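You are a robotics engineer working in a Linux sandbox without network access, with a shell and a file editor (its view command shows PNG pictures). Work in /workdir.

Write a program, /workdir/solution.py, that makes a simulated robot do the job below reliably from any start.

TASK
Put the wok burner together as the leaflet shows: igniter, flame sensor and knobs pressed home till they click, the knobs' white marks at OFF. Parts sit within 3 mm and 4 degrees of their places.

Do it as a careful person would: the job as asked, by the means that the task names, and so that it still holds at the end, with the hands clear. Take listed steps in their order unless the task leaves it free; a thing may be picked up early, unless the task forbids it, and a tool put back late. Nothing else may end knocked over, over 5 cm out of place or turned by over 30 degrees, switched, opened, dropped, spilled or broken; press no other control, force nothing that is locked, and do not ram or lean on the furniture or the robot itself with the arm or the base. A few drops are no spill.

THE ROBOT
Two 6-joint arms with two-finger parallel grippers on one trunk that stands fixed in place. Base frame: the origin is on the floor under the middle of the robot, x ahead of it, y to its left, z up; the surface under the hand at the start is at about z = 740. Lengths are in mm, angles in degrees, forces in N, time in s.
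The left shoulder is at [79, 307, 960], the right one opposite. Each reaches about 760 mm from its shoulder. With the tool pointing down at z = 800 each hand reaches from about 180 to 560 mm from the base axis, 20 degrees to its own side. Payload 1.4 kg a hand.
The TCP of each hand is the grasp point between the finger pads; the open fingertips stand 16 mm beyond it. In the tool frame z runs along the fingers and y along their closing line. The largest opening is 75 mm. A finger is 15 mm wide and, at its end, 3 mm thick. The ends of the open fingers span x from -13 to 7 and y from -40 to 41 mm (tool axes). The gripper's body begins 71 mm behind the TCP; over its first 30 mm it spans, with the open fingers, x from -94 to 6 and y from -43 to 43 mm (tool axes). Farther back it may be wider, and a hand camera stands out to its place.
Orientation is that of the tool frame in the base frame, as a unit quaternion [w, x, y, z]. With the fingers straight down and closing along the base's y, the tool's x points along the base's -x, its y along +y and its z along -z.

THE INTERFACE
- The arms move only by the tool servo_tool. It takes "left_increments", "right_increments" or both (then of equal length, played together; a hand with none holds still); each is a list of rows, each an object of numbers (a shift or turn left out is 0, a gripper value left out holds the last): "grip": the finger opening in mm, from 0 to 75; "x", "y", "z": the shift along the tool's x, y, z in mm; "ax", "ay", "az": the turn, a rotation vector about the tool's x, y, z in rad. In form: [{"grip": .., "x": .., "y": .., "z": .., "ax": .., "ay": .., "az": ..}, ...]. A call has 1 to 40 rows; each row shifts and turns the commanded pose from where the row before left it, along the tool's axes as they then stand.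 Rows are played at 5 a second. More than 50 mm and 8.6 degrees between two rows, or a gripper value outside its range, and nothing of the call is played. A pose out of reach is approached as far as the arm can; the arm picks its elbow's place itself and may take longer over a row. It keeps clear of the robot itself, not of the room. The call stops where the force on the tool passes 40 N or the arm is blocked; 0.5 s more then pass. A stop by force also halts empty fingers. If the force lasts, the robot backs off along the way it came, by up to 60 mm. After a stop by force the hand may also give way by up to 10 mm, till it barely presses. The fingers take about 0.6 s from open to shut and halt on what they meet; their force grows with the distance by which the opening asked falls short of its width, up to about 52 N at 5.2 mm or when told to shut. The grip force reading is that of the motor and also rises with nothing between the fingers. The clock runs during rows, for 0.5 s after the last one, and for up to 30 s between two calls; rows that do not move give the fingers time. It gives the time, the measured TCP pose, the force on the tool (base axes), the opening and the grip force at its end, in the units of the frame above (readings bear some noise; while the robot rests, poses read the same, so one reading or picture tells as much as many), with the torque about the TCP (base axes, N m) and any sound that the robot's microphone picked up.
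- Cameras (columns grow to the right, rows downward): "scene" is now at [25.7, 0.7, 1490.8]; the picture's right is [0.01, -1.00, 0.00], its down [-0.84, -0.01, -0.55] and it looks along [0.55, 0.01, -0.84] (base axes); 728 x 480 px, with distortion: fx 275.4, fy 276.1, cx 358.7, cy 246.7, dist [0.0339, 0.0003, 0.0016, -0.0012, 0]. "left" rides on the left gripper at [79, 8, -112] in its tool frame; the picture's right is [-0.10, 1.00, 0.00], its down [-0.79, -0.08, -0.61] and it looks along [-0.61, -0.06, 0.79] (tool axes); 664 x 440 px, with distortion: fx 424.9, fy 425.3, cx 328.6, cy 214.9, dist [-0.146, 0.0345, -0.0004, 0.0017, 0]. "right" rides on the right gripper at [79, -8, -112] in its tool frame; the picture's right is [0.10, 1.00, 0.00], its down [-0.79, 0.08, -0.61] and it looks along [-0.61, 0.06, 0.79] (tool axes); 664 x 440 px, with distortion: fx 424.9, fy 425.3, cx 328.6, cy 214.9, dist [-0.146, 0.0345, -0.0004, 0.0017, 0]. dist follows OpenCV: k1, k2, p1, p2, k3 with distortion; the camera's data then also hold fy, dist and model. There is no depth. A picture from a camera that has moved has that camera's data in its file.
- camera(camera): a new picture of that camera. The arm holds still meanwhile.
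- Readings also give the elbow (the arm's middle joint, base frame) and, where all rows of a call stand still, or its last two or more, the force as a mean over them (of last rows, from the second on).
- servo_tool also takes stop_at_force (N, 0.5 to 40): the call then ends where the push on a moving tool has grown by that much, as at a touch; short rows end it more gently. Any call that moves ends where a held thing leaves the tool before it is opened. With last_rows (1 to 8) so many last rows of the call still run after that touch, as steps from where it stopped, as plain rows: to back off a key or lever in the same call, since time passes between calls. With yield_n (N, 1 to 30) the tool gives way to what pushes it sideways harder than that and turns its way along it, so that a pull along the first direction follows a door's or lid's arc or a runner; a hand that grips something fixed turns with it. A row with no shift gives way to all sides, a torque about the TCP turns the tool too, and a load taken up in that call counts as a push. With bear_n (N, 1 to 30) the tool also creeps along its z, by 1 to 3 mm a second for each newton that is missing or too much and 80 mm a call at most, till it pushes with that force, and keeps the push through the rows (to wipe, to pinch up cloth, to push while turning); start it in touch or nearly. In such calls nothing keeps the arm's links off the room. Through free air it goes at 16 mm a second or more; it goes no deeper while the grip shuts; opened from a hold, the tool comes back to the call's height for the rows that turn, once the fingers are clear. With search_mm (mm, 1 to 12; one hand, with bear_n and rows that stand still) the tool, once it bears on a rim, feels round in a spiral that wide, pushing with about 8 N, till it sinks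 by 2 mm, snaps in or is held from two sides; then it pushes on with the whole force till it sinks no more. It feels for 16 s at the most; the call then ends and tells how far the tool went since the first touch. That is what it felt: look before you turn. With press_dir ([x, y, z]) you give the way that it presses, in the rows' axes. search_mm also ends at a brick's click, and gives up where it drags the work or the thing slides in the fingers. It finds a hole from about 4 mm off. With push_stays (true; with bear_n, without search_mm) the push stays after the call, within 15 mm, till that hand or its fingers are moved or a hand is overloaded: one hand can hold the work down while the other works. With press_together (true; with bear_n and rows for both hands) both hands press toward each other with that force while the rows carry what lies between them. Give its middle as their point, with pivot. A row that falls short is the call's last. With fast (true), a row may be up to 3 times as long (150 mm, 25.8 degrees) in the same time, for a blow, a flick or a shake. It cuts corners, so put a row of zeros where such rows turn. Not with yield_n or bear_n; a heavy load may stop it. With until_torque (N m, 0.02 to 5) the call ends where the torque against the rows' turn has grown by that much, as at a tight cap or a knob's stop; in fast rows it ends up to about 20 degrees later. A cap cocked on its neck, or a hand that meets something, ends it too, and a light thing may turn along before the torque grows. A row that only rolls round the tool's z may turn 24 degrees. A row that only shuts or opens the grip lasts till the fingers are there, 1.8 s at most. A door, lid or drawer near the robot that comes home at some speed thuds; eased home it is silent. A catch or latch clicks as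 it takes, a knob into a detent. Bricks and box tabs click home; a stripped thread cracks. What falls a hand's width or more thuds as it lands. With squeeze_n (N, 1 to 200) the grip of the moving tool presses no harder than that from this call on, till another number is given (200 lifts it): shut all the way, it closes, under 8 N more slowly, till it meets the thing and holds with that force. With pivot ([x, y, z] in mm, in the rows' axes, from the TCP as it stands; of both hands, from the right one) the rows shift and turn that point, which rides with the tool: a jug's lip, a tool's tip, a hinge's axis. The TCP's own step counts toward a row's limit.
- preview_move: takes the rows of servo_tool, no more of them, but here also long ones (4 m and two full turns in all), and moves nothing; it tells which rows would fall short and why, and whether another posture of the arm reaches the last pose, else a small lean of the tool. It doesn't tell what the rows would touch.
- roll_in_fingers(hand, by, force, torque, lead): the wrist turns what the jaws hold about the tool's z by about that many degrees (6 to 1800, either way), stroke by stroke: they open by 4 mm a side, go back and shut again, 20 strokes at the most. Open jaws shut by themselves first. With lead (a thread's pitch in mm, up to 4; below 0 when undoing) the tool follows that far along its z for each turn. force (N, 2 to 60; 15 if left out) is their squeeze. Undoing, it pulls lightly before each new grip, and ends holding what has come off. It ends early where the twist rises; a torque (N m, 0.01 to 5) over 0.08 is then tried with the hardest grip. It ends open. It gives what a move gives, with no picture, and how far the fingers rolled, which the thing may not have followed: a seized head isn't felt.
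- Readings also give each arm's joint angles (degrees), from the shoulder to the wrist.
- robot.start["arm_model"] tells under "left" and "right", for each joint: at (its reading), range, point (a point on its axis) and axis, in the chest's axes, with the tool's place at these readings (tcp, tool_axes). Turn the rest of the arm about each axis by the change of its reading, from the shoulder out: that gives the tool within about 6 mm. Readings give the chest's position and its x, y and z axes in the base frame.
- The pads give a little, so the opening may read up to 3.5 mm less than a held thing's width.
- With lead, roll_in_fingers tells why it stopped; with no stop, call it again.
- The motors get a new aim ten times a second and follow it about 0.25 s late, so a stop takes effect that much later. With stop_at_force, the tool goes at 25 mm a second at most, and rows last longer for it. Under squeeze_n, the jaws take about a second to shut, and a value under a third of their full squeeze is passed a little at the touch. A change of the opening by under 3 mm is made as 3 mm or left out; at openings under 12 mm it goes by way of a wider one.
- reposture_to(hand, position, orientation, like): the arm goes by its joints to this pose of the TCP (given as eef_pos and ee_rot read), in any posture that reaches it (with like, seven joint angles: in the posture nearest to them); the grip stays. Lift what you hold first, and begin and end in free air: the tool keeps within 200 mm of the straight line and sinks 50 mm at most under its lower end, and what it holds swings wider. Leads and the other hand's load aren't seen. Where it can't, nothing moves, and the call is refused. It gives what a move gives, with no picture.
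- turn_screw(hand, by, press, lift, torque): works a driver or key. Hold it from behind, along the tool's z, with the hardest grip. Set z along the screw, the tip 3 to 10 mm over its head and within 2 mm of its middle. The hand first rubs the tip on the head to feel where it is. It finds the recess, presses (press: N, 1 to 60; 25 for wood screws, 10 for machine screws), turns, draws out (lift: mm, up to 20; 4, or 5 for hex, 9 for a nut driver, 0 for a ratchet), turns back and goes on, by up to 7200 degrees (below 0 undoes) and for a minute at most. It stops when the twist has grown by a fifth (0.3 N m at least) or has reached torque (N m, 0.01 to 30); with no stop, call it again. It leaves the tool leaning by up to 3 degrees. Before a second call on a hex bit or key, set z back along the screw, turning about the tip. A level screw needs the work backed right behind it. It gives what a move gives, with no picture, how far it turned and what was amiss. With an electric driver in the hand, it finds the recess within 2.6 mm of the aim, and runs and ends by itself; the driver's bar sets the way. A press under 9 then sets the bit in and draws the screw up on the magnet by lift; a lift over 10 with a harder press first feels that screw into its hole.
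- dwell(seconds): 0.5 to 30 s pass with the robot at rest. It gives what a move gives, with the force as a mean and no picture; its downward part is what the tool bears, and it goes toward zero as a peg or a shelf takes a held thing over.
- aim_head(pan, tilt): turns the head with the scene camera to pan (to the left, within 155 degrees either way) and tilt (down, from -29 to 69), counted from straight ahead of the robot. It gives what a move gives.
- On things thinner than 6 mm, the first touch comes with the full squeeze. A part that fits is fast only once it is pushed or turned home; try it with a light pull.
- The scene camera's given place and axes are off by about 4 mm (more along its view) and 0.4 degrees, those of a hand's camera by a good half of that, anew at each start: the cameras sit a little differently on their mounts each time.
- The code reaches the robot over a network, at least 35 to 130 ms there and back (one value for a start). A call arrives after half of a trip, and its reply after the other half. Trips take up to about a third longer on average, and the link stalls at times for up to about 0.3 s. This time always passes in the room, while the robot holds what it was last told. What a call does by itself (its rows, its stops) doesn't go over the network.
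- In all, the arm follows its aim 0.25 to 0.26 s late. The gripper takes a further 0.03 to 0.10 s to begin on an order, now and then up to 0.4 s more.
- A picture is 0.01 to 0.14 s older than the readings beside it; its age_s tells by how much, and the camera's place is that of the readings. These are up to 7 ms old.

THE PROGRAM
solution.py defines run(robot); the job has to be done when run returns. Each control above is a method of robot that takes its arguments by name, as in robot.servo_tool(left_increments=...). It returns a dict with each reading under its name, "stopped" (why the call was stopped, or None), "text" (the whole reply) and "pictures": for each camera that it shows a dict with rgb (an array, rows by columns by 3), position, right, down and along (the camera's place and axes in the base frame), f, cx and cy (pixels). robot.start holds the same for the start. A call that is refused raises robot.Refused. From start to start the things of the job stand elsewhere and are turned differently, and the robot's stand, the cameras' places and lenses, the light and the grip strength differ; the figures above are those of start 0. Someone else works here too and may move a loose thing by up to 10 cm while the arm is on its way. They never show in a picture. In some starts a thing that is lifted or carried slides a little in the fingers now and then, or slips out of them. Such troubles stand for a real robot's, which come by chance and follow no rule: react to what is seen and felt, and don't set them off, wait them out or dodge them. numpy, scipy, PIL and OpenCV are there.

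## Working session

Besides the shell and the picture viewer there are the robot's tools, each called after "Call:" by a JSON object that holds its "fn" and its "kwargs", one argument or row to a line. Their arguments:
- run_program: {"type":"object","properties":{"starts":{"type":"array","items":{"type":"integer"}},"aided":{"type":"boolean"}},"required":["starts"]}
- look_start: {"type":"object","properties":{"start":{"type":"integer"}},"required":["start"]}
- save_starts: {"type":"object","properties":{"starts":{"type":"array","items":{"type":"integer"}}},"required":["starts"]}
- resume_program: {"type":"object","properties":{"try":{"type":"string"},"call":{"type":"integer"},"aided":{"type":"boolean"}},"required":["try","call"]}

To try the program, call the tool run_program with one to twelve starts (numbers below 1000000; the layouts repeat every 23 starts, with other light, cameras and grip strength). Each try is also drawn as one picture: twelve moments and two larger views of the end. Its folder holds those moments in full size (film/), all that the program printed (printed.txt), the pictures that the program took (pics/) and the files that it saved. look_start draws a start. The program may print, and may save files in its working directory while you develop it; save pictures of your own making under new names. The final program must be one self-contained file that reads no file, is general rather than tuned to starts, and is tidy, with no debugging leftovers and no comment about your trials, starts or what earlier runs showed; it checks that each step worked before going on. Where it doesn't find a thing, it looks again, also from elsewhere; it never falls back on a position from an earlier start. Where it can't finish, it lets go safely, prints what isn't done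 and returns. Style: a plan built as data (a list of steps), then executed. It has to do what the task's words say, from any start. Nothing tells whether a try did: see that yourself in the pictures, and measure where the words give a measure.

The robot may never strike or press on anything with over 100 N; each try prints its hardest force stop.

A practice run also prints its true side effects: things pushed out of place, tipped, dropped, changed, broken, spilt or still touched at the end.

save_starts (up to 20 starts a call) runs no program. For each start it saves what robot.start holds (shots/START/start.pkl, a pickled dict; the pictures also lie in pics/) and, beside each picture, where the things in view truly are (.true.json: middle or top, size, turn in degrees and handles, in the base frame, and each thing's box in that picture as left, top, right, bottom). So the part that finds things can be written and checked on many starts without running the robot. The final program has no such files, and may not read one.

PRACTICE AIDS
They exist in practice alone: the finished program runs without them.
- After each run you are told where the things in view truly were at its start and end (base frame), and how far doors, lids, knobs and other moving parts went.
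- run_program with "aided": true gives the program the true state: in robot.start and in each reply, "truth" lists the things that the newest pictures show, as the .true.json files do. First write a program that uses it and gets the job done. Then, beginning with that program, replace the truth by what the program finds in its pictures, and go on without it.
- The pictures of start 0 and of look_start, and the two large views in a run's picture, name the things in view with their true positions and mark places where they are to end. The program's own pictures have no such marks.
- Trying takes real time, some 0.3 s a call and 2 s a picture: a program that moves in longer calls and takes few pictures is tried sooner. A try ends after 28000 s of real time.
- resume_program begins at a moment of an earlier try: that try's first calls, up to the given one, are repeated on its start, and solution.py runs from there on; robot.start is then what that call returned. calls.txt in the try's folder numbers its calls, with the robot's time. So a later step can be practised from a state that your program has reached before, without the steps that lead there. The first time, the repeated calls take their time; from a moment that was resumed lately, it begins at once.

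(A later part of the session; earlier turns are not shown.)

```bash
cd /workdir && cat src/a_math.py src/b_solids.py src/c_models.py
```

```text
import functools
import itertools
import math
from collections import namedtuple

import cv2
import numpy as np
from scipy.sparse.csgraph import shortest_path
from scipy.spatial import ConvexHull
from scipy.spatial.transform import Rotation

# Lengths are in mm and forces in N. A pose is a 4 x 4 matrix.
TABLE = 740.0
UP = np.array([0.0, 0.0, 1.0])


class Failed(Exception):
    """A step did not work out."""


# ---------------------------------------------------------------- poses

def rot(vector):
    return cv2.Rodrigues(np.asarray(vector, float))[0]


def rotvec(matrix):
    return Rotation.from_matrix(matrix[:3, :3]).as_rotvec()


def pose(place=(0, 0, 0), axes=None, yaw=0.0):
    out = np.eye(4)
    out[:3, :3] = rot(UP * math.radians(yaw)) if axes is None else axes
    out[:3, 3] = place
    return out


def inv(frame):
    axes = frame[:3, :3].T
    return pose(-axes @ frame[:3, 3], axes)


def apply(frame, points):
    return np.asarray(points, float) @ frame[:3, :3].T + frame[:3, 3]


def nudged(frame, twist):
    """The pose shifted by twist[:3] and turned about its own origin by twist[3:]."""
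    return pose(frame[:3, 3] + twist[:3], rot(twist[3:]) @ frame[:3, :3])


def shifted(frame, shift):
    return pose(frame[:3, 3] + shift, frame[:3, :3])


def gap(start, end):
    """The twist that nudges start to end."""
    return np.r_[end[:3, 3] - start[:3, 3], rotvec(end[:3, :3] @ start[:3, :3].T)]


def yaw_of(frame):
    return math.degrees(math.atan2(frame[1, 0], frame[0, 0]))


def tilt_of(frame):
    return math.degrees(math.acos(np.clip(frame[2, 2], -1, 1)))


def wrap(degrees):
    return (degrees + 180) % 360 - 180


def heading(degrees):
    return np.array([math.cos(math.radians(degrees)), math.sin(math.radians(degrees)), 0.0])


def unit(vectors):
    return vectors / np.maximum(np.linalg.norm(vectors, axis=-1, keepdims=True), 1e-9)


def tool_pose(place, yaw, lean):
    """Fingers down, leaning by `lean` degrees towards the heading `yaw`, closing level."""
    axes = rot(UP * math.radians(yaw)) @ rot([0, -math.radians(lean), 0]) @ np.diag([-1.0, 1.0, -1.0])
    return pose(place, axes)


# ---------------------------------------------------------------- solids and their edges

BLACK, WARM, GREEN, WHITE, METAL, HIDDEN = range(6)


def edge_rows(points, along, face_a, face_b, rounding, look):
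    """Edge samples: point, direction, normals of the two faces, rounding radius, look."""
    count = len(points)
    columns = [np.broadcast_to(v, (count, 3)) for v in (points, along, face_a, face_b)]
    return np.c_[np.hstack(columns), np.full(count, rounding), np.full(count, look)]


def spread(length):
    count = int(3 + 1.31 * math.sqrt(length))
    return (np.arange(count)[:, None] + 0.5) / count


class Tube:
    """An upright cylinder, hollow if it has a bore."""

    def __init__(self, radius, low, high, look, bore=0.0, at=(0, 0), rounding=0.8):
        self.radius, self.low, self.high, self.bore = radius, low, high, bore
        self.look, self.rounding, self.at = look, rounding, np.array([*at, 0.0])

    def edges(self):
        rows = []
        for radius, side in ((self.radius, 1), (self.bore, -1)):
            if radius:
                turn = 2 * np.pi * spread(50 * radius)
                out = np.c_[np.cos(turn), np.sin(turn), 0 * turn]
                for height, face in ((self.high, UP), (self.low, -UP)):
                    rows.append(edge_rows(self.at + radius * out + height * UP, np.cross(UP, out),
                                          side * out, face, self.rounding, self.look))
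        return np.vstack(rows)

    def flanks(self, eye):
        """The two lines where the wall turns away from the eye."""
        towards = (eye - self.at) * [1, 1, 0]
        cosine = min(self.radius / max(np.linalg.norm(towards), 1e-6), 0.999)
        towards = unit(towards)
        heights = self.low + 1 + (self.high - self.low - 2) * spread(self.high - self.low)
        rows = []
        for side in (1, -1):
            out = cosine * towards + side * math.sqrt(1 - cosine ** 2) * np.cross(UP, towards)
            rows.append(edge_rows(self.at + self.radius * out + heights * UP, UP, unit(out + 0.2 * towards),
                                  unit(out - 0.2 * towards), 0.0, self.look))
        return np.vstack(rows)

    def blocks(self, points, eye):
        """Which lines from the points to the eye pass through the solid."""
        start, way = points - self.at, eye - points
        rise = np.where(np.abs(way[:, 2]) < 1e-6, 1e-6, way[:, 2])
        ends = np.sort((np.array([self.low, self.high]) - start[:, 2:]) / rise[:, None], axis=1).clip(0, 1)
        a, b, c = (way[:, :2] ** 2).sum(1) + 1e-9, (start * way)[:, :2].sum(1), (start[:, :2] ** 2).sum(1)
        t = np.c_[ends, np.clip(-b / a, ends[:, 0], ends[:, 1])]
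        square = a[:, None] * t * t + 2 * b[:, None] * t + c[:, None]
        return (ends[:, 1] > ends[:, 0]) & (square.min(1) < self.radius ** 2) & (square.max(1) > self.bore ** 2)

    def distance(self, points):
        local = points - self.at
        radial = np.hypot(local[:, 0], local[:, 1])
        sideways = np.maximum(radial - self.radius, self.bore - radial if self.bore else -np.inf)
        return np.maximum(sideways, np.maximum(local[:, 2] - self.high, self.low - local[:, 2]))


class Hull:
    """A convex solid around some corners."""

    def __init__(self, corners, look, rounding=0.8):
        self.corners, self.look, self.rounding = np.asarray(corners, float), look, rounding
        self.hull = ConvexHull(self.corners)
        self.planes = self.hull.equations[np.unique(self.hull.equations.round(4), axis=0, return_index=True)[1]]

    def edges(self):
        rows = {}
        for face, corners in enumerate(self.hull.simplices):
            for k, other in enumerate(self.hull.neighbors[face]):
                one, two = self.hull.equations[[face, other], :3]
                ends = tuple(sorted(np.delete(corners, k)))
                if one @ two < 0.995:
                    a, b = self.corners[list(ends)]
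                    points = a + (b - a) * (0.06 + 0.88 * spread(np.linalg.norm(b - a)))
                    rows[ends] = edge_rows(points, unit(b - a), one, two, self.rounding, self.look)
        return np.vstack([rows[ends] for ends in sorted(rows)])

    def blocks(self, points, eye):
        height = points @ self.planes[:, :3].T + self.planes[:, 3]
        slope = (eye - points) @ self.planes[:, :3].T
        cross = -height / np.where(np.abs(slope) < 1e-9, 1e-9, slope)
        return np.where(slope < -1e-9, cross, 0).max(1).clip(0) < np.where(slope >= -1e-9, cross, 1).min(1).clip(None, 1)

    def distance(self, points):
        return (points @ self.planes[:, :3].T + self.planes[:, 3]).max(1)


def box(half_x, half_y, low, high, look, frame=np.eye(4), rounding=0.8):
    corners = list(itertools.product((-half_x, half_x), (-half_y, half_y), (low, high)))
    return Hull(apply(frame, corners), look, rounding)


def stroke(corners, facing, look):
    """The border of a flat patch; seen from the side that it faces, the patch lies on the left."""
    corners, rows = np.asarray(corners, float), []
    for a, b in zip(corners, corners[1:]):
        along = unit(b - a)
        out = unit(np.cross(along, facing))
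        points = a + (b - a) * (0.05 + 0.9 * spread(np.linalg.norm(b - a)))
        rows.append(edge_rows(points, along, unit(0.01 * out + facing), unit(0.01 * out - facing), 0.0, look))
    return np.vstack(rows)


def rectangle(x0, x1, y0, y1, height, look):
    return stroke([(x, y, height) for x, y in ((x0, y0), (x1, y0), (x1, y1), (x0, y1), (x0, y0))], UP, look)


Contour = namedtuple("Contour", "place along out look is_outline")


class Shape:
    """Solids and painted borders that belong together, true to within `tolerance`."""

    def __init__(self, solids, borders=(), tolerance=0.15):
        self.solids, self.tolerance = solids, tolerance
        shown = [solid for solid in solids if solid.look != HIDDEN]
        self.tubes = [solid for solid in shown if isinstance(solid, Tube) and solid.high - solid.low > 4]
        self.rows = np.vstack([solid.edges() for solid in shown] + list(borders))
        self.points = np.vstack([solid.edges() for solid in solids] + list(borders))[:, :3]
        self.middle = (self.points.min(0) + self.points.max(0)) / 2
        self.reach = np.linalg.norm(self.points - self.middle, axis=1).max() + 3
        self.top = self.points[:, 2].max()

    def contour(self, frame, others=()):
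        """The edge points that an eye at the origin sees of the shape at `frame`, among other placed shapes."""
        eye = inv(frame)[:3, 3]
        rows = np.vstack([self.rows] + [tube.flanks(eye) for tube in self.tubes])
        point, along, one, two = (rows[:, k:k + 3] for k in (0, 3, 6, 9))
        sight, look = unit(eye - point), rows[:, 13].astype(int)
        facing = np.c_[(one * sight).sum(1), (two * sight).sum(1)]
        is_outline = facing.min(1) < 0.08
        middle, out = unit(one + two), unit(np.cross(along, sight))
        out *= np.where((out * middle).sum(1) < 0, -1, 1)[:, None]
        bulge = np.where(is_outline[:, None], out, middle)
        place = point + rows[:, 12:13] * (bulge - middle / np.maximum((one * middle).sum(1), 0.3)[:, None])
        before, beside = apply(frame, point + 0.5 * bulge + 0.8 * sight), apply(frame, point + 1.5 * out)
        keep = np.flatnonzero((facing.max(1) > 0.03) & (np.abs((along * sight).sum(1)) < 0.95))
        for other, other_frame in [(self, frame), *others]:
            back = inv(other_frame)
            keep = keep[~other.blocks(apply(back, before[keep]), back[:3, 3])]
            is_outline[keep] &= ~other.blocks(apply(back, 3 * beside[keep]), back[:3, 3], look[keep])
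        return Contour(apply(frame, place[keep]), along[keep] @ frame[:3, :3].T, out[keep] @ frame[:3, :3].T,
                       look[keep], (is_outline & (look != METAL))[keep])

    def blocks(self, points, eye, looks=None):
        """Which lines from the points to the eye meet a solid (of their own look, if looks are given)."""
        way = eye - points
        t = (((self.middle - points) * way).sum(1) / (way * way).sum(1)).clip(0, 1)
        near = np.linalg.norm(points + t[:, None] * way - self.middle, axis=1) < self.reach
        out = np.zeros(len(points), bool)
        for solid in self.solids:
            asked = near if looks is None else near & (looks == solid.look)
            if asked.any():
                out[asked] |= solid.blocks(points[asked], eye)
        return out

    def distance(self, points):
        return min(solid.distance(points).min() for solid in self.solids)


def clearance(shape, frame, other, other_frame):
    """Roughly the gap between two placed shapes; below zero where they overlap."""
    relative = inv(other_frame) @ frame
    apart = np.linalg.norm(apply(relative, shape.middle) - other.middle) - shape.reach - other.reach
    if apart > 10:
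        return apart
    return min(other.distance(apply(relative, shape.points)), shape.distance(apply(inv(relative), other.points)))


# ---------------------------------------------------------------- the things of the job and the hand

PLATE = 70.0
BASE_HALF = np.array([130.0, 145.0, 0.0])
BURNER = np.array([0.0, 30.0, 0.0])
SLOTS = [pose(BURNER + 105 * heading(turn) + PLATE * UP, yaw=turn) for turn in (45, 135, 225, 315)]
SPINDLES = [pose((x, -110, 74)) for x in (-55, 55)]
BASE = Shape([box(*BASE_HALF[:2], 10, PLATE - 0.3, HIDDEN), Tube(20, PLATE, 77, METAL, 0, BURNER[:2], 1.5),
              Tube(9.8, PLATE, 82, WHITE, 6.2, (-72, 30)), Tube(9.8, PLATE, 82, WARM, 6.2, (72, 30))]
             + [box(18.5, 9.5, 0, 16, BLACK, slot) for slot in SLOTS]
             + [Tube(4, 74, 86, WARM, 0, spindle[:2, 3]) for spindle in SPINDLES]
             + [Tube(9, PLATE, 74, METAL, 0, spindle[:2, 3]) for spindle in SPINDLES],
             [rectangle(x, x + 99.3, -138, -72.7, PLATE, WHITE) for x in (-121.2, 21.9)])

TRAY_HALF, TRAY_FLOOR, TRAY_TO_EDGE = np.array([135.0, 159.5]), 4.0, 205.0
TRAY = Shape([box(130, 155, 0, TRAY_FLOOR - 0.3, HIDDEN)]
             + [box(2, 155, 0, 9.5, HIDDEN, pose((x, 0, 0))) for x in (-132, 132)]
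             + [box(130, 2, 0, 9.5, HIDDEN, pose((0, y, 0))) for y in (-156.5, 156.5)],
             [rectangle(-135, 135, -159.5, 159.5, 10, GREEN)], tolerance=1.0)

# A grip: the width between the fingers, how low their tips go on the part, how far the tips reach past the spot that
# they hold, where that spot lies on the part, and the hand's headings that suit it.
Grip = namedtuple("Grip", "width floor depth spot turns", defaults=((0, 0), (0,)))
ANY_TURN, LENGTHWISE = tuple(range(0, 360, 15)), (0, 180)
SLOT_GRIP = Grip(19, 3.0, 9)

# A kind of part: `entry` is how deep it sinks into its seat, `clicks` whether it has to be pressed home, and `stored`
# its shape together with the holder that it stands in on the tray.
Kind = namedtuple("Kind", "name shape grips entry is_round clicks stored", defaults=(True, False, None))


def pin(name, look, tip):
    top = [Tube(4, 29, 31, METAL, rounding=0.3), Tube(tip, 31, 42, METAL)]
    return Kind(name, Shape([Tube(6, 0, 29, look), *top]), [Grip(12, 16, 8)], 12, clicks=True,
                stored=Shape([Tube(6, 11, 29, look), *top, Tube(10, 0, 12, METAL, 7)]))


IGNITER, SENSOR = pin("igniter", WHITE, 1.6), pin("flame sensor", WARM, 2.9)
BODY = Kind("burner body", Shape([Tube(52, 0, 15.5, METAL), Tube(52, 15.5, 16, WHITE, rounding=0.2),
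                                  Tube(37, 16, 23, METAL, 33), Tube(11, 16, 36, METAL, rounding=2)]),
            [Grip(22, 19, 9)], 7)
OUTER_CROWN = Kind("outer crown", Shape([Tube(52, 0, 17, WARM, 38)]), [Grip(14, 8, 5, (0, y)) for y in (-45, 45)], 7)
CAP_RING = Kind("outer cap ring", Shape([Tube(54, 7, 13, BLACK, 32.7), Tube(37, 0, 7, BLACK, 32.7)]),
                [Grip(21, 2, 7, (0, y)) for y in (-43.5, 43.5)], 7)
INNER_CROWN = Kind("inner crown", Shape([Tube(19, 0, 28, WARM, 12.4)]), [Grip(38, 15, 7)], 20)
INNER_CAP = Kind("inner cap", Shape([Tube(21, 7, 13.4, BLACK), Tube(11, 0, 7, BLACK)]), [Grip(42, 3.5, 7)], 7)
POST_AND_ARM = [box(14.8, 6, 0, 66, BLACK, rounding=0.6),
                Hull([(x, y, z) for x, heights in ((-14.8, (46, 65.8)), (-60.3, (55.8, 62.7)))
                      for z in heights for y in (-6, 6)], BLACK, 0.6)]
SUPPORT = Kind("pan support", Shape(POST_AND_ARM),
               [Grip(12, 38, 16, (0, 0), LENGTHWISE), Grip(12, 43, 14, (-20, 0), LENGTHWISE)], 16, False,
               stored=Shape(POST_AND_ARM + [box(18.6, 9.7, 0, 16, METAL)]))
KNOB = Kind("knob", Shape([Tube(21, 0, 12.3, BLACK), box(6.4, 19.6, 10, 30, BLACK, rounding=2)],
                          [rectangle(-1.7, 1.7, 2.6, 18.6, 30, WHITE)]),
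            [Grip(13, 15, 9, (0, 0), (90, 270)), Grip(39, 17, 5, (0, 0), LENGTHWISE),
             Grip(42, 2.5, 6, (0, 0), ANY_TURN)], 12, False, True)

# A seat: the kind of part that belongs there, the kind that it rests on (None for the base), and its pose from there.
Seat = namedtuple("Seat", "kind on local")
SEATS = ([Seat(IGNITER, None, pose((-72, 30, PLATE))), Seat(SENSOR, None, pose((72, 30, PLATE))),
          Seat(BODY, None, pose(BURNER + PLATE * UP)), Seat(OUTER_CROWN, BODY, pose(16 * UP)),
          Seat(CAP_RING, OUTER_CROWN, pose(10 * UP)), Seat(INNER_CROWN, BODY, pose(16 * UP)),
          Seat(INNER_CAP, INNER_CROWN, pose(21 * UP))]
         + [Seat(SUPPORT, None, slot) for slot in SLOTS] + [Seat(KNOB, None, spindle) for spindle in SPINDLES])
BETWEEN_SPINDLES = [pose((0, -110, PLATE), yaw=turn) for turn in range(0, 360, 30)]

FINGERTIP = 15.5
# Levels of a finger in the tool frame: z, its far and near x, and its thickness.
FINGER = [(FINGERTIP, -4, 7, 2), (8, -11, 8, 3), (-18, -30, 9.2, 6.5), (-47, -55, 9.5, 19), (-72, -70, 10, 26)]
CARRIAGE = box(56, 68, -105, -54, BLACK, pose((-44, 0, 0)))
WRIST = box(45, 45, -220, -105, HIDDEN, pose((-44, 0, 0)))
CAMERA = box(22, 30, -26, 8, HIDDEN, pose((79, 0, -112), rot([0, -0.66, 0])))
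HAND = Shape([CARRIAGE, WRIST, CAMERA])


def finger_solids(opening, margin):
    return [Hull([(x, side * (opening / 2 + y), z + margin) for z, far, near, thick in levels
                  for x in (far - margin, near + margin) for y in (-margin, thick + margin)], BLACK)
            for side in (1, -1) for levels in (FINGER[:3], FINGER[2:])]


@functools.lru_cache(None)
def finger_bulk(opening):
    return Shape(finger_solids(opening, 0))


@functools.lru_cache(None)
def hand_shadow(opening):
    """What the hand hides from its own camera."""
    return Shape(finger_solids(opening, 1.2) + [CARRIAGE])


def finger_borders(opening):
    far = np.array([(-10.1, 0, 9), (-20.4, 0, -4), (-28.9, 0, -18), (-38.5, 0, -33)])
    near = np.array([(8.5, 1.5, 10), (8.2, 2.9, 5), (8.1, 5.3, -9), (9.2, 6.5, -18), (9.3, 12.8, -33)])
    borders = []
    for side in (1, -1):
        for corners, facing in [(near[::-side], (1, 0, 0))] + [(far[::side], (0, -side, 0))] * (opening > 25):
            borders.append(stroke((corners + [0, opening / 2, 0]) * [1, side, 1], facing, BLACK))
    return Shape([], borders)


def grip_pose(grip, turn, lean):
    """The tool's pose in the frame of the part that it holds."""
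    tool = tool_pose((0, 0, 0), turn, lean)
    spot = apply(tool, (1.5 - 0.42 * grip.depth, 0, FINGERTIP - grip.depth))
    lowest = apply(tool, (FINGER[0][2], 0, FINGERTIP))
    return shifted(tool, (*(grip.spot - spot[:2]), grip.floor - lowest[2]))
```

```bash
cd /workdir && cat src/d_picture.py src/e_belief.py src/f_arm.py
```

```text
# ---------------------------------------------------------------- pictures (all poses are in the camera's frame)

Fit = namedtuple("Fit", "frame information pull score count evidence")


def tints(colour):
    """Lightness, warmth and greenness."""
    red, green, blue = np.moveaxis(colour, -1, 0)
    total = red + green + blue + 30
    return np.stack([np.log(total), (red - blue) / total, (green - np.maximum(red, blue)) / total], axis=-1)


def likeness(look, inside, outside):
    """From 0 to 1: how well the tints on both sides suit the outline of a thing of that look."""
    light, warm, green = np.moveaxis(inside - outside, -1, 0)
    white = np.where(outside[..., 2] > 0.05, np.minimum(-15 * green, 5 * light + 1.7), np.maximum(5 * light, -3 * light))
    return np.select([look == BLACK, look == WARM, look == GREEN], [-4 * light, 12 * warm, 25 * green], white).clip(0, 1)


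class Picture:
    def __init__(self, shot):
        self.rgb = cv2.GaussianBlur(np.asarray(shot["rgb"], np.float32), (0, 0), 0.6)
        self.focal = np.array([shot["f"], shot.get("fy", shot["f"])])
        self.centre = np.array([shot["cx"], shot["cy"]])
        self.dist = np.asarray(shot.get("dist", np.zeros(5)), float)
        self.size = np.array(self.rgb.shape[1::-1])
        self.tints = tints(self.rgb)
        self.free = np.pad(np.ones(self.size[::-1] - 4, np.uint8), 2)

    def project(self, points):
        depth = np.maximum(points[..., 2], 1e-3)
        x, y = np.clip(points[..., 0] / depth, -1.3, 1.3), np.clip(points[..., 1] / depth, -1.0, 1.0)
        k1, k2, p1, p2, k3 = self.dist
        r = x * x + y * y
        scale = 1 + r * (k1 + r * (k2 + r * k3))
        return np.stack([x * scale + 2 * p1 * x * y + p2 * (r + 2 * x * x),
                         y * scale + p1 * (r + 2 * y * y) + 2 * p2 * x * y], axis=-1) * self.focal + self.centre

    def contains(self, points, margin=4):
        pixels = self.project(points)
        return ((pixels > margin) & (pixels < self.size - 1 - margin)).all(-1) & (points[..., 2] > 20)

    def mask(self, shape, frame):
        for solid in shape.solids:
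            pixels = self.project(apply(frame, solid.edges()[:, :3]))
            cv2.fillConvexPoly(self.free, cv2.convexHull(pixels.astype(np.int32)), 0)

    def rate(self, shape, frame, twists, depth):
        """How well the colours `depth` inside and outside of the shape's outline suit each nudge of the frame."""
        contour = shape.contour(frame)
        chosen = np.flatnonzero(contour.is_outline)
        chosen = chosen[::len(chosen) // 70 + 1]
        look, turns = contour.look[chosen], Rotation.from_rotvec(twists[:, 3:]).as_matrix()
        found, free = [], 1
        for side in (-1, 1):
            arms = contour.place[chosen] + side * depth * contour.out[chosen] - frame[:3, 3]
            pixels = self.project(arms @ turns.transpose(0, 2, 1) + (frame[:3, 3] + twists[:, :3])[:, None])
            u, v = np.moveaxis((pixels + 0.5).clip(0, self.size - 1).astype(int), -1, 0)
            found.append(self.tints[v, u])
            free = free * self.free[v, u]
        coloured = np.maximum(found[0][..., 1] / 0.1, found[0][..., 2] / 0.04)
        own = np.select([look == WARM, look == GREEN], [found[0][..., 1] / 0.1, 1], 2 - coloured).clip(0, 1)
        return (likeness(look, *found) * own * free).sum(1) / np.maximum(free.sum(1), 0.6 * len(chosen) + 1)

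    def slopes(self, contour, origin):
        """For each edge point: its pixel, its outward normal, and how far a twist moves it along that normal."""
        pixels = self.project(contour.place)
        moves = np.stack([self.project(contour.place + 0.1 * axis) - pixels for axis in np.eye(3)], axis=2) / 0.1
        normals = unit(np.einsum("nij,nj->ni", moves, contour.along)[:, ::-1] * [-1, 1])
        slopes = np.einsum("ni,nij->nj", normals, moves)
        side = np.where((slopes * contour.out).sum(1) < 0, -1, 1)[:, None]
        return pixels, normals * side, np.c_[slopes, np.cross(contour.place - origin, slopes)] * side

    def nearest_edges(self, contour, pixels, normals, scale):
        """Along each normal: the offset of the most likely edge, and how likely it is."""
        steps = np.arange(-int(3 * scale) - 3, int(3 * scale) + 4.0)
        line = pixels[:, None] + steps[:, None] * normals[:, None]
        aside = 1.3 * normals[:, None, ::-1] * [-1, 1]
        strips = [cv2.remap(self.rgb, (line + k * aside).astype(np.float32), None, cv2.INTER_LINEAR,
                            borderMode=cv2.BORDER_REPLICATE) for k in (-1, 0, 1)]
        colour = sum(strips) / 3
        step = np.linalg.norm(colour[:, 1:-3] - colour[:, 3:-1], axis=2)
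        sideways = np.linalg.norm(strips[0] - strips[2], axis=2)[:, 2:-2]
        contrast = np.maximum(step - 0.7 * sideways, 0) ** 2 / (colour.mean(2)[:, 2:-2] + 12)
        suits = likeness(contour.look[:, None], tints(colour[:, :-4]), tints(colour[:, 4:]))
        match = contrast / (contrast + 1.5) * np.where(contour.is_outline[:, None], suits, 0.4)
        before, here, after = step[:, :-2], step[:, 1:-1], step[:, 2:]
        offsets = steps[3:-3] + (0.5 * (before - after) / np.minimum(before - 2 * here + after, -1e-6)).clip(-0.5, 0.5)
        weights = match[:, 1:-1] * (here >= before) * (here > after) * np.exp(-0.5 * (offsets / scale) ** 2)
        best = np.arange(len(pixels)), weights.argmax(1)
        return offsets[best], weights[best]

    def visible(self, shape, frame, others):
        contour = shape.contour(frame, others)
        keep = self.contains(contour.place)
        return Contour(*(column[keep] for column in contour))

    def fit(self, shape, expected, covariance, others, frame, scale):
        """Draws the shape from `frame` onto the edges, first from `scale` pixels away, mindful of what was expected."""
        drawn = None
        for scale in [*np.geomspace(scale, 1.3, 2 + int(2.5 * math.log(scale))), 1.3]:
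            if drawn is None or np.abs(gap(drawn, frame) * [1, 1, 1, 50, 50, 50]).max() > 1:
                drawn, contour = frame, self.visible(shape, frame, others)
            if len(contour.place) < 8:
                return Fit(frame, np.zeros((6, 6)), np.zeros(6), 0.0, 0, 0.0)
            moved = contour._replace(place=apply(frame @ inv(drawn), contour.place))
            pixels, normals, slopes = self.slopes(moved, frame[:3, 3])
            offsets, weights = self.nearest_edges(contour, pixels, normals, scale)
            trust = weights / (0.5 * scale ** 2 + shape.tolerance ** 2 * (slopes[:, :3] ** 2).sum(1))
            information = slopes.T @ (slopes * trust[:, None])
            pull = slopes.T @ (trust * offsets) + information @ gap(expected, frame)
            twist = covariance @ np.linalg.solve(np.eye(6) + information @ covariance, pull)
            frame = nudged(expected, twist)
        found, count = np.minimum(weights / 0.5, 1), contour.is_outline.sum()
        return Fit(frame, information, pull - information @ twist, found[contour.is_outline].sum() / (count + 2), count,
                   found.sum())

    def follow(self, shape, expected, covariance, others):
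        """The best fit near the expected pose; where that is vague, poses are tried at random first."""
        slopes = self.slopes(self.visible(shape, expected, others), expected[:3, 3])[2]
        doubt = math.sqrt(((slopes @ covariance) * slopes).sum() / max(len(slopes), 1))
        fits = [self.fit(shape, expected, covariance, others, expected, np.clip(1.5 * doubt, 2, 8))]
        if doubt > 2 and fits[0].score < 0.8:
            values, vectors = np.linalg.eigh(covariance)
            draws = np.random.default_rng(0).normal(0, 1.4, (2500, 6))
            twists = (draws * np.sqrt(values.clip(0))) @ vectors.T
            scale = np.clip(0.4 * doubt, 3, 6)
            ratings = self.rate(shape, expected, twists, scale * expected[2, 3] / self.focal[0])
            for k in np.argsort(0.002 * (draws ** 2).sum(1) - ratings)[:3]:
                fits.append(self.fit(shape, expected, covariance, others, nudged(expected, twists[k]), scale))
        return max(fits, key=lambda fit: fit.evidence)


# ---------------------------------------------------------------- what is believed about poses

def sigmas(shift, turn):
    """Six standard deviations, from one or three in mm and one or three in degrees."""
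    return np.r_[np.broadcast_to(shift, 3), np.radians(np.broadcast_to(turn, 3))]


def carried(slopes, arm):
    """How a frame moves that rides at the offset `arm` on a frame that moves by `slopes`."""
    return np.vstack([slopes[:3] + np.cross(slopes[3:].T, arm).T, slopes[3:]])


def turned(frame):
    return np.kron(np.eye(2), frame[:3, :3])


class Belief:
    """A Kalman filter over the small corrections to every pose and to the arms' readings."""

    def __init__(self):
        self.mean, self.covariance = np.zeros(0), np.zeros((0, 0))

    def reserve(self, deviations):
        index = np.arange(len(deviations)) + len(self.mean)
        self.mean = np.r_[self.mean, np.zeros(len(index))]
        self.covariance = np.pad(self.covariance, (0, len(index)))
        self.fade(index, 0.0, deviations)
        return index

    def fade(self, index, kept, deviations):
        """Forgets all but the share `kept` of what is known about these corrections."""
        self.mean[index] *= kept
        self.covariance[index] *= kept
        self.covariance[:, index] *= kept
        self.covariance[index, index] += (1 - kept ** 2) * np.square(deviations)

    def learn(self, observe, fit, noise):
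        """Takes in a fit of the pose that observe() gives together with its slopes."""
        prior = self.mean
        for _ in range(3):
            frame, slopes = observe()
            spread = slopes @ self.covariance @ slopes.T + noise
            gain = self.covariance @ slopes.T @ np.linalg.inv(np.eye(6) + fit.information @ spread)
            self.mean = prior + gain @ (fit.pull - fit.information @ (gap(fit.frame, frame) + slopes @ (prior - self.mean)))
        covariance = self.covariance - gain @ fit.information @ slopes @ self.covariance
        self.covariance = (covariance + covariance.T) / 2

    def locate(self):
        """The root of all poses: the robot's base frame."""
        return np.eye(4), np.zeros((6, len(self.mean)))


class Thing:
    """A shape whose pose is estimated relative to what carries it."""

    def __init__(self, belief, shape, kind=None):
        self.belief, self.shape, self.kind = belief, shape, kind
        self.is_round = bool(kind and kind.is_round)
        self.index = belief.reserve(np.zeros(6))
        self.parent, self.anchor, self.score = None, np.eye(4), None
        self.was_seen = self.has_clicked = False

    def put(self, parent, anchor, deviations):
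        self.parent, self.anchor = parent, anchor
        self.belief.fade(self.index, 0.0, deviations)

    def local(self):
        return nudged(self.anchor, self.belief.mean[self.index])

    def locate(self):
        """The pose, and how it changes with the belief's corrections."""
        outer, slopes = self.parent.locate()
        frame = outer @ self.local()
        slopes = carried(slopes, frame[:3, 3] - outer[:3, 3])
        slopes[:, self.index] += turned(outer)
        return frame, slopes

    def frame(self):
        return self.locate()[0]

    def relative_to(self, other):
        (frame, slopes), (outer, outer_slopes) = self.locate(), other.locate()
        return inv(outer) @ frame, turned(outer).T @ (slopes - carried(outer_slopes, frame[:3, 3] - outer[:3, 3]))

    def attach(self, parent):
        change = np.eye(len(self.belief.mean))
        self.anchor, change[self.index] = self.relative_to(parent)
        self.parent = parent
        self.belief.mean[self.index] = 0
        self.belief.covariance = change @ self.belief.covariance @ change.T

    def loosen(self, deviations, about=(0, 0, 0)):
        """Allows for a move along and around the parent's axes, through the thing's own point `about`."""
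        moves = carried(np.diag(deviations), -self.local()[:3, :3] @ about)
        self.belief.covariance[np.ix_(self.index, self.index)] += moves @ moves.T


# ---------------------------------------------------------------- the arms

JOINTS = [0, 1, 3, 4, 5, 6]
STIFFNESS = np.array([80, 80, 80, 10, 10, 10.0]) * 1000
DRIFT, SWIVEL_PLAY = sigmas(1.0, 0.25), math.radians(0.11)


def angle_about(axis, start, end):
    start, end = start - axis * (axis @ start), end - axis * (axis @ end)
    return math.atan2(np.linalg.det([axis, start, end]), start @ end)


class Chain:
    """Kinematics: a swivel, three parallel hinges, and two wrist joints whose axes meet."""

    def __init__(self, model, chest):
        self.at, self.limits = np.radians(model["at"])[JOINTS], np.radians(model["range"])[JOINTS]
        self.points = np.array(model["point"])[JOINTS] + chest
        self.axes = unit(np.array(model["axis"])[JOINTS])
        self.tool = pose(model["tcp"] + chest, Rotation.from_matrix(np.transpose(model["tool_axes"])).as_matrix())
        self.wrist = self.points[4] + self.axes[4] * (self.axes[4] @ (self.points[5] - self.points[4]))
        self.limits += np.radians([3, -3])
        self.limits[2, 0] = math.radians(20)

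    def forward(self, joints):
        """The tool's pose, and each joint's place and axis."""
        frame, points, axes = np.eye(4), [], []
        for point, axis, turn in zip(self.points, self.axes, joints - self.at):
            points.append(apply(frame, point))
            axes.append(frame[:3, :3] @ axis)
            turning = rot(axis * turn)
            frame = frame @ pose(point - turning @ point, turning)
        return frame @ self.tool, np.array(points), np.array(axes)

    def jacobian(self, joints):
        tool, points, axes = self.forward(joints)
        return np.c_[np.cross(axes, tool[:3, 3] - points), axes].T

    def weight(self, joints):
        """Roughly the torque in N m that the arm's own weight puts on each joint."""
        tool, points, axes = self.forward(joints)
        centres = [points[0], points[1:3].mean(0), points[2:4].mean(0), *points[3:5], apply(tool, (-44, 0, -100))]
        moments = np.cross(np.array(centres) - points[:, None], -UP) * np.array([0, 13, 10, 4, 4, 8])[:, None]
        return np.triu(np.einsum("ij,ikj->ik", axes, moments)).sum(1) / 1000

    def inverse(self, tool):
        """The joint angles for a pose, or None where it is out of reach."""
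        (swivel, hinge, _, _, side, roll), (foot, shoulder, elbow, knuckle) = self.axes, self.points[:4]
        motion, turns = tool @ inv(self.tool), np.zeros(6)
        wrist = apply(motion, self.wrist) - foot
        turns[0] = angle_about(swivel, self.wrist - foot, wrist)
        back = rot(-swivel * turns[0])
        rest = back @ motion[:3, :3]
        turns[4] = math.acos(np.clip(hinge @ rest @ roll, -1, 1)) * np.sign(angle_about(side, hinge, roll))
        turns[4] -= angle_about(side, hinge, roll)
        bent = rot(side * turns[4])
        pitch = angle_about(hinge, bent @ roll, rest @ roll)
        turns[5] = angle_about(roll, side, (rot(hinge * pitch) @ bent).T @ rest @ side)
        reach = foot + back @ wrist + rot(hinge * pitch) @ (knuckle - self.wrist) - shoulder
        upper, lower = elbow - shoulder, knuckle - elbow
        cosine = (reach @ reach - upper @ upper - lower @ lower) / (2 * math.sqrt((upper @ upper) * (lower @ lower)))
        if abs(cosine) > 1:
            return None
        turns[2] = math.acos(cosine) - angle_about(hinge, upper, lower)
        turns[1] = angle_about(hinge, upper + rot(hinge * turns[2]) @ lower, reach)
        turns[3] = pitch - turns[1] - turns[2]
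        joints = (self.at + turns + math.pi) % (2 * math.pi) - math.pi
        return joints if ((joints > self.limits[:, 0]) & (joints < self.limits[:, 1])).all() else None


class Arm:
    """One arm: its readings, the pose that it was last told (`aim`), and where its tool truly is."""

    def __init__(self, robot, belief, side):
        self.belief, self.side, self.load = belief, side, None
        self.chain = Chain(robot.start["arm_model"][side], np.array(robot.start["chest position"]))
        self.offsets = belief.reserve(np.radians(np.full(6, 1.3)))
        self.sag = belief.reserve(np.radians([0, 0.12, 0.15, 0.5, 0.5, 0]))
        self.drift = belief.reserve(DRIFT)
        self.joints, self.swivel = self.chain.at, 0.0
        self.note(robot.start)
        self.aim = self.reading
        shot = robot.start["pictures"][side]
        axes = Rotation.from_matrix(np.c_[shot["right"], shot["down"], shot["along"]]).as_matrix()
        self.camera, self.fingers = Thing(belief, None), Thing(belief, None)
        self.camera.put(self, inv(self.reading) @ pose(shot["position"], axes), sigmas(2.0, 0.25))
        self.fingers.put(self, np.eye(4), np.zeros(6))

    def note(self, reply):
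        turn = Rotation.from_quat(np.roll(reply[self.side + "_ee_rot"], -1))
        self.reading = pose(reply[self.side + "_eef_pos"], turn.as_matrix())
        self.opening = max(reply[self.side + "_opening"], 0.0)
        before, self.joints = self.joints, np.radians(reply[self.side + "_joint angles"])[JOINTS]
        self.belief.fade(self.drift, math.exp(-np.linalg.norm(self.joints - before) / 0.5), DRIFT)
        motor = math.radians(self.outward(apply(self.reading @ inv(self.chain.tool), self.chain.wrist)))
        self.swivel = np.clip(self.swivel, motor - SWIVEL_PLAY, motor + SWIVEL_PLAY)
        self.slack = np.r_[(self.swivel - motor) * self.chain.axes[0, 2], np.zeros(5)]
        self.bends = self.chain.jacobian(self.joints), self.chain.weight(self.joints)

    def error(self, joints, weight):
        """The motion that takes the tool from where it is read to where it is, at these joint angles."""
        bent = joints + self.slack + self.belief.mean[self.offsets] + self.belief.mean[self.sag] * weight
        return self.chain.forward(bent)[0] @ inv(self.chain.forward(joints)[0])

    def locate(self):
        jacobian, weight = self.bends
        slopes = np.zeros((6, len(self.belief.mean)))
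        slopes[:, self.offsets], slopes[:, self.sag], slopes[:, self.drift] = jacobian, jacobian * weight, np.eye(6)
        return nudged(self.error(self.joints, weight) @ self.reading, self.belief.mean[self.drift]), slopes

    def frame(self):
        return self.locate()[0]

    def reading_for(self, tool):
        """What the readings will be when the tool is truly at this pose."""
        joints = self.chain.inverse(tool)
        joints = self.joints if joints is None else joints
        return inv(self.error(joints, self.chain.weight(joints))) @ tool

    def leaning(self, reading, force):
        """The aim that makes the soft joints push with this force while the tool stays at that reading."""
        joints = self.chain.inverse(reading)
        joints = self.joints if joints is None else joints
        bent = joints + self.chain.jacobian(joints)[:3].T @ force / STIFFNESS
        return self.chain.forward(bent)[0] @ inv(self.chain.forward(joints)[0]) @ reading

    def outward(self, place):
        """The heading from the arm's foot to a place."""
        away = place - self.chain.points[0]
        return math.degrees(math.atan2(away[1], away[0]))

    def in_reach(self, reading):
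        """The pose, moved towards or away from the arm's foot, or else turned a little, till it is in reach."""
        outward = heading(self.outward(reading[:3, 3]))
        turns = [0 * UP] + [size * axis for size in (0.1, 0.25) for axis in (np.cross(outward, UP), UP, -UP)]
        for turn, way in itertools.product(turns, sorted(range(-300, 300, 2), key=abs)):
            moved = nudged(reading, np.r_[way * outward, turn])
            if self.chain.inverse(moved) is not None:
                return moved
        raise Failed("a pose is out of reach")

    def nearest(self, tool):
        """The pose or one close to it that the tool can truly take; None if there is none."""
        outward = heading(self.outward(tool[:3, 3]))
        near = (shifted(tool, way * outward) for way in (0, -3, 3, -6, -10, -15, -20))
        return next((moved for moved in near if self.chain.inverse(self.reading_for(moved)) is not None), None)
```

```bash
cd /workdir && cat src/g_motion.py src/h_scene.py
```

```text
# ---------------------------------------------------------------- moving

TRAVEL_HEIGHT = TABLE + 165


def eased(pose_at, step):
    """Poses along pose_at(0..1), at most `step` mm apart, with a gentle start and end."""
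    samples = [pose_at(share) for share in np.linspace(0, 1, 9)]
    gaps = np.array([gap(a, b) for a, b in zip(samples, samples[1:])])
    length = 8 * max(np.linalg.norm(gaps[:, :3], axis=1).max() / step, np.linalg.norm(gaps[:, 3:], axis=1).max() / 0.12)
    count = max(1, math.ceil(1.57 * length))
    return [pose_at((1 - math.cos(math.pi * k / count)) / 2) for k in range(1, count + 1)]


def between(start, end):
    twist = gap(start, end)
    return lambda share: nudged(start, share * twist)


def row(start, end):
    step = inv(start) @ end
    return dict(zip(("x", "y", "z", "ax", "ay", "az"), np.r_[step[:3, 3], rotvec(step)].tolist()))


class Mover:
    """Drives both arms."""

    def __init__(self, robot, belief):
        self.robot, self.parked = robot, set()
        self.arms = [Arm(robot, belief, side) for side in ("left", "right")]

    def send(self, rows, aims=None):
        try:
            reply = self.robot.servo_tool(**{arm.side + "_increments": rows[arm] for arm in rows})
        except self.robot.Refused as refusal:
            raise Failed(f"a move was refused: {refusal}") from refusal
        for arm in self.arms:
            arm.note(reply)
        for arm in rows:
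            arm.aim = arm.reading if reply["stopped"] else aims[arm] if aims else arm.aim
            if arm.load and any(sound in str(reply.get("heard")) for sound in ("snap", "click")):
                arm.load.has_clicked = True
        self.parked -= set(rows)
        if reply["stopped"]:
            raise Failed(f"a move was {reply['stopped']}")

    def play(self, paths):
        """Takes one arm or both through equally long lists of aims."""
        for first in range(0, max(map(len, paths.values())), 40):
            aims = {arm: [arm.aim, *path[first:first + 40]] for arm, path in paths.items()}
            self.send({arm: [row(a, b) for a, b in zip(aims[arm], aims[arm][1:])] for arm in paths},
                      {arm: aims[arm][-1] for arm in paths})

    def grip(self, arm, opening):
        self.send({arm: [{"grip": float(opening)}]})

    def glide(self, arm, aim, step=6):
        self.play({arm: eased(between(arm.aim, aim), step)})

    def relax(self, arm):
        """Takes the strain off an arm that touches something."""
        self.glide(arm, arm.reading, 12)

    def steer(self, arm, tool, tolerance=0.8):
        """Brings the tool to a pose near by, against the joints' friction."""
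        for _ in range(10):
            error = gap(arm.frame(), tool)
            if math.hypot(*error[:2]) < tolerance and abs(error[2]) < 2 * tolerance and np.linalg.norm(error[3:]) < 0.015:
                return
            if np.linalg.norm(gap(arm.reading, arm.aim)[:3]) > (30 if arm.load else 15):
                self.relax(arm)
                raise Failed("the hand is held up")
            self.glide(arm, arm.in_reach(nudged(arm.aim, error * (1 if np.linalg.norm(error[:3]) > 3 else 0.7))))
        if np.linalg.norm(gap(arm.frame(), tool)[:3]) > 6:
            raise Failed("the hand does not get there")

    def travel(self, arm, tool):
        """Goes up, over everything on the table, and down to the pose."""
        points = np.vstack([HAND.points, finger_bulk(round(arm.opening)).points])
        if arm.load:
            points = np.vstack([points, apply(arm.load.local(), arm.load.shape.points)])

        def raised(aim):
            return arm.in_reach(shifted(aim, max(TRAVEL_HEIGHT - apply(aim, points)[:, 2].min(), 0) * UP))

        def straight(start, end):
            return eased(lambda share: arm.in_reach(between(start, end)(share)), 30) + [end]

        droop = np.clip(arm.aim[2, 3] - arm.reading[2, 3], 0, 20) if arm.load else 0
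        goal = arm.in_reach(shifted(arm.reading_for(tool), droop * UP))
        if math.hypot(*gap(arm.aim, goal)[:2]) < 12 and np.linalg.norm(gap(arm.aim, goal)[3:]) < 0.15:
            path = straight(arm.aim, goal)
        else:
            ends = raised(arm.aim), raised(goal)
            first, last = (arm.chain.inverse(end) for end in ends)
            across = eased(lambda share: raised(arm.chain.forward(first + share * (last - first))[0]), 40)
            path = straight(arm.aim, ends[0]) + across + [ends[1]] + straight(ends[1], goal)
        self.play({arm: path})
        if not arm.load and np.linalg.norm(gap(arm.reading, arm.aim)[:3]) > 12:
            arm.aim = arm.reading

    def park(self, arm):
        if arm not in self.parked:
            foot = arm.chain.points[0]
            self.travel(arm, tool_pose((foot[0] + 220, 1.42 * foot[1], TABLE + 250), 20 * np.sign(foot[1]), 15))
            self.parked.add(arm)

    def make_way_for(self, arm):
        for other in self.arms:
            if other is not arm:
                self.park(other)


# ---------------------------------------------------------------- seeing

SEEN, SURE = 0.5, 0.75
# Where to look, from a tray's middle, and how far the hand is turned.
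FIRST_VIEWS = [(-70, 0, 0), (80, 70, -20), (80, -70, 20)]
LATER_VIEWS = [(220, 70, -15), (220, -70, 15), (-110, 0, 0), (0, 170, 0), (0, -170, 0), (300, 0, 0)]
SLIDING = sigmas((2, 0.3, 3), (2, 6, 2))
LYING_FLAT = sigmas((30, 30, 0.3), (0.2, 0.2, 15))


def sight_noise(shape, frame):
    """How far a fit may be off as a whole, because the shape is not quite true."""
    sight, turn = unit(frame[:3, 3]), shape.tolerance / shape.reach
    noise = np.diag(np.repeat([shape.tolerance ** 2, turn ** 2], 3))
    noise[:3, :3] += np.outer(sight, sight) * (turn * np.linalg.norm(frame[:3, 3])) ** 2
    return noise


class Scene:
    """The things that have been found, kept up to date from the hands' cameras."""

    def __init__(self, robot):
        self.robot, self.belief = robot, Belief()
        self.mover = Mover(robot, self.belief)
        self.things, self.trays, self.base = [], [], Thing(self.belief, BASE)
        self.parts = [Thing(self.belief, seat.kind.stored or seat.kind.shape, seat.kind) for seat in SEATS]

    def floor(self, places):
        """The height of the table or tray at these places."""
        heights = np.full(len(places), TABLE)
        for tray in self.trays:
            inside = (np.abs(apply(inv(tray.frame()), places)[:, :2]) < TRAY_HALF).all(1)
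            heights[inside] = TABLE + TRAY_FLOOR
        return heights

    def site_frame(self, site):
        return pose(site.on.frame()[:3, 3], self.base.frame()[:3, :3]) @ site.local

    def surroundings(self, arm, but=None):
        to_camera = inv(arm.camera.frame())
        return ([(hand_shadow(round(arm.opening)), inv(arm.camera.local()))]
                + [(shape, to_camera @ other.frame()) for other in self.mover.arms if other is not arm
                   for shape in (HAND, hand_shadow(round(other.opening)))]
                + [(thing.shape, to_camera @ thing.frame()) for thing in self.things if thing is not but])

    def fit(self, picture, arm, thing, others):
        expected, slopes = thing.relative_to(arm.camera)
        covariance = slopes @ self.belief.covariance @ slopes.T + sight_noise(thing.shape, expected)
        return picture.follow(thing.shape, expected, covariance, others)

    def learn(self, arm, thing, fit):
        self.belief.learn(lambda: thing.relative_to(arm.camera), fit, sight_noise(thing.shape, fit.frame))

    def track(self, picture, arm, thing, others, least=SEEN):
        fit = self.fit(picture, arm, thing, others)
        thing.score = fit.score if fit.count >= 10 else None
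        if fit.count >= 10 and fit.score > least:
            self.learn(arm, thing, fit)

    def track_load(self, picture, arm):
        """A held part counts as fast in the fingers unless the picture is clearly against that."""
        part, others = arm.load, self.surroundings(arm, arm.load)
        about = inv(part.local())[:3, 3]
        part.loosen(sigmas((0.15, 0.1, 0.15), 0.4), about)
        fit, covariance = self.fit(picture, arm, part, others), self.belief.covariance.copy()
        part.loosen(SLIDING, about)
        slid = self.fit(picture, arm, part, others)
        if slid.evidence > 1.2 * fit.evidence + 5:
            fit = slid
        else:
            self.belief.covariance = covariance
        part.score = fit.score
        self.learn(arm, part, fit)

    def look(self, arm, gripping=False):
        """Takes a picture and updates all that it shows."""
        picture = Picture(self.robot.camera(camera=arm.side)["pictures"][arm.side])
        picture.mask(*self.surroundings(arm)[0])
        if arm.load:
            self.track_load(picture, arm)
        elif not gripping:
            arm.fingers.shape = finger_borders(arm.opening)
            self.track(picture, arm, arm.fingers, [], SURE)
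        to_camera, in_view = inv(arm.camera.frame()), []
        for thing in self.things:
            if not isinstance(thing.parent, Arm):
                thing.score = None
                points = apply(to_camera @ thing.frame(), thing.shape.points)
                points = points[picture.contains(points)]
                if len(points) > 10:
                    in_view.append(((1 / points[:, 2]).sum(), thing))
        for _, thing in sorted(in_view, key=lambda pair: -pair[0]):
            if thing.parent is self.belief:
                thing.loosen(sigmas((0.15, 0.15, 0), (0, 0, 3 / thing.shape.reach)))
            self.track(picture, arm, thing, self.surroundings(arm, thing))
        return picture

    def look_at(self, arm, place, distance, turn=0):
        """Looks at a place from about that far, as steeply as the arm can."""
        spot = apply(arm.camera.local(), distance * unit(np.array([0, -0.1, 1])))
        for lean in range(0, 60, 5):
            tool = tool_pose((0, 0, 0), arm.outward(place) + turn, lean)
            tool[:3, 3] = place - apply(tool, spot)
            tool[2, 3] = max(tool[2, 3], TRAVEL_HEIGHT)
            if arm.chain.inverse(tool) is not None:
                break
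        self.mover.travel(arm, tool)
        return self.look(arm)

    def guesses(self, picture, arm, shape, centre, radius, turns):
        """Upright poses around the centre at which the picture's colours suit the shape, best first."""
        to_camera, step = inv(arm.camera.frame()), np.clip(shape.reach / 13, 2.5, 8)
        places = np.mgrid[-radius:radius:step, -radius:radius:step, 0:1].reshape(3, -1).T + centre
        places[:, 2] = TABLE if shape.reach > 100 else self.floor(places)
        on_table = places[:, 0] > min([tray.frame()[0, 3] - TRAY_TO_EDGE for tray in self.trays], default=0)
        places = places[on_table & picture.contains(apply(to_camera, places + shape.middle[2] * UP))]
        tiles, rated = (places[:, :2] - centre[:2] + radius) // (50 * step) @ [100, 1], []
        for tile in np.unique(tiles):
            spots = places[tiles == tile]
            twists = np.c_[(spots - spots.mean(0)) @ to_camera[:3, :3].T, 0 * spots]
            for turn in turns:
                ratings = picture.rate(shape, to_camera @ pose(spots.mean(0), yaw=turn), twists, 0.9 * step)
                rated += [(ratings[k], spots[k], turn) for k in np.argsort(-ratings)[:25] if ratings[k] > 0.35]
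        kept = []
        for _, spot, turn in sorted(rated, key=lambda entry: -entry[0]):
            if all(np.linalg.norm(spot - other) > 3 * step or abs(wrap(turn - its)) > 30 for other, its in kept):
                kept.append((spot, turn))
                yield pose(spot, yaw=turn)

    def is_taken(self, shape, frame):
        """Whether the shape would stand inside a known thing."""
        return any(clearance(shape, frame, thing.shape, thing.frame()) < -2.5 or (
            shape is thing.shape and np.linalg.norm(gap(frame, thing.frame())[:3]) < 0.6 * shape.reach)
            for thing in self.things if (thing.shape is TRAY) == (shape is TRAY))

    def weigh(self, picture, arm, thing, guess):
        """Fits a thing from a guess in the camera's frame; gives how convincing that is, and the fit."""
        shape, place = thing.shape, arm.camera.frame() @ guess
        level = pose((*place[:2, 3], TABLE if shape.reach > 100 else self.floor(place[None, :3, 3])[0]), yaw=yaw_of(place))
        thing.put(self.belief, level, LYING_FLAT * [1, 1, 1, 1, 1, not thing.is_round])
        expected, slopes = thing.relative_to(arm.camera)
        covariance = slopes @ self.belief.covariance @ slopes.T + sight_noise(shape, expected)
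        fit = picture.fit(shape, expected, covariance, self.surroundings(arm), guess, 12 if shape is TRAY else 5)
        if fit.count < 0.55 * shape.contour(fit.frame).is_outline.sum():
            return 0.0, fit
        return (fit.score + picture.rate(shape, fit.frame, np.zeros((1, 6)), 1.5 + shape.reach / 100)[0]) / 2, fit

    def search(self, picture, arm, things, centre, radius):
        """Seeks things in the picture, around the centre; those that are there join the known things, best first."""
        options, to_camera = [], inv(arm.camera.frame())
        for shape, thing in {thing.shape: thing for thing in things}.items():
            turns = [0] if thing.is_round else range(0, 180 if shape is TRAY else 360, 6 if shape.reach > 100 else 12)
            guesses = (guess for guess in self.guesses(picture, arm, shape, centre, radius, turns)
                       if not self.is_taken(shape, guess))
            guesses = list(itertools.islice(guesses, 2 + 4 * sum(other.shape is shape for other in things)))
            if thing.kind is KNOB:
                guesses += [guess @ pose(yaw=180) for guess in guesses]
            options += [(*self.weigh(picture, arm, thing, to_camera @ guess), shape) for guess in guesses]
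        for rating, fit, shape in sorted(options, key=lambda option: -option[0]):
            thing = next((thing for thing in things if thing.shape is shape and thing not in self.things), None)
            if thing and rating > SEEN and not self.is_taken(shape, arm.camera.frame() @ fit.frame):
                thing.score, fit = self.weigh(picture, arm, thing, fit.frame)
                is_astray = thing.kind not in (None, KNOB) and not thing.was_seen and thing.anchor[2, 3] == TABLE
                if thing.score > SURE + 0.1 * is_astray:
                    thing.was_seen = True
                    self.learn(arm, thing, fit)
                    self.things.append(thing)

    def seek(self, wanted, place, distance, turn=0):
        """Looks at a place with the nearer hand, and searches there for those of the things that are not known."""
        middle = np.mean([tray.frame()[1, 3] for tray in self.trays]) if len(self.trays) == 2 else 0
        arm = self.mover.arms[int(place[1] < middle)]
        self.mover.make_way_for(arm)
        if arm.opening > 2:
            self.mover.grip(arm, 0)
        picture = self.look_at(arm, np.array([*place[:2], TABLE]), distance, turn)
        self.search(picture, arm, [thing for thing in wanted if thing not in self.things],
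                    np.array([*place[:2], 0]), 0.5 * distance)

    def find_large(self, thing, near):
        for shift in ((0, 0), (0, 110), (0, -110), (90, 0), (-90, 0)):
            self.seek([thing], np.add(near, shift), 480)
            if thing in self.things:
                return
        raise Failed("the base or a tray is nowhere to be seen")

    def tray_views(self, tray, views):
        return [(tray.frame()[:2, 3] + (x, y), 370, turn) for x, y, turn in views]

    def survey(self):
        """Finds the trays, the base, and the parts that are in plain view."""
        for arm in self.mover.arms[len(self.trays):]:
            tray = Thing(self.belief, TRAY)
            self.find_large(tray, arm.chain.points[0][:2] + (420, 40))
            self.trays.append(tray)
        self.find_large(self.base, np.mean([tray.frame()[:2, 3] for tray in self.trays], axis=0) + (140, -1))
        for tray in self.trays[::-1]:
            for view in self.tray_views(tray, FIRST_VIEWS):
                self.seek(self.parts, *view)

    def find(self, parts):
        """Gives those of the parts whose place is known; looks where they last were, and all around, for at least one."""
        views = [(part.frame()[:2, 3] + (0, y), 330, turn) for part in parts if part.was_seen
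                 for y, turn in ((0, 0), (60, -25), (-60, 25))]
        for more in (LATER_VIEWS[:3], FIRST_VIEWS + LATER_VIEWS[3:]):
            views += [view for tray in self.trays[::-1] for view in self.tray_views(tray, more)]
        for view in views:
            if any(part in self.things for part in parts):
                break
            self.seek(self.parts, *view)
        known = [part for part in parts if part in self.things]
        if not known:
            raise Failed(f"the {parts[0].kind.name} is nowhere to be seen")
        return known
```

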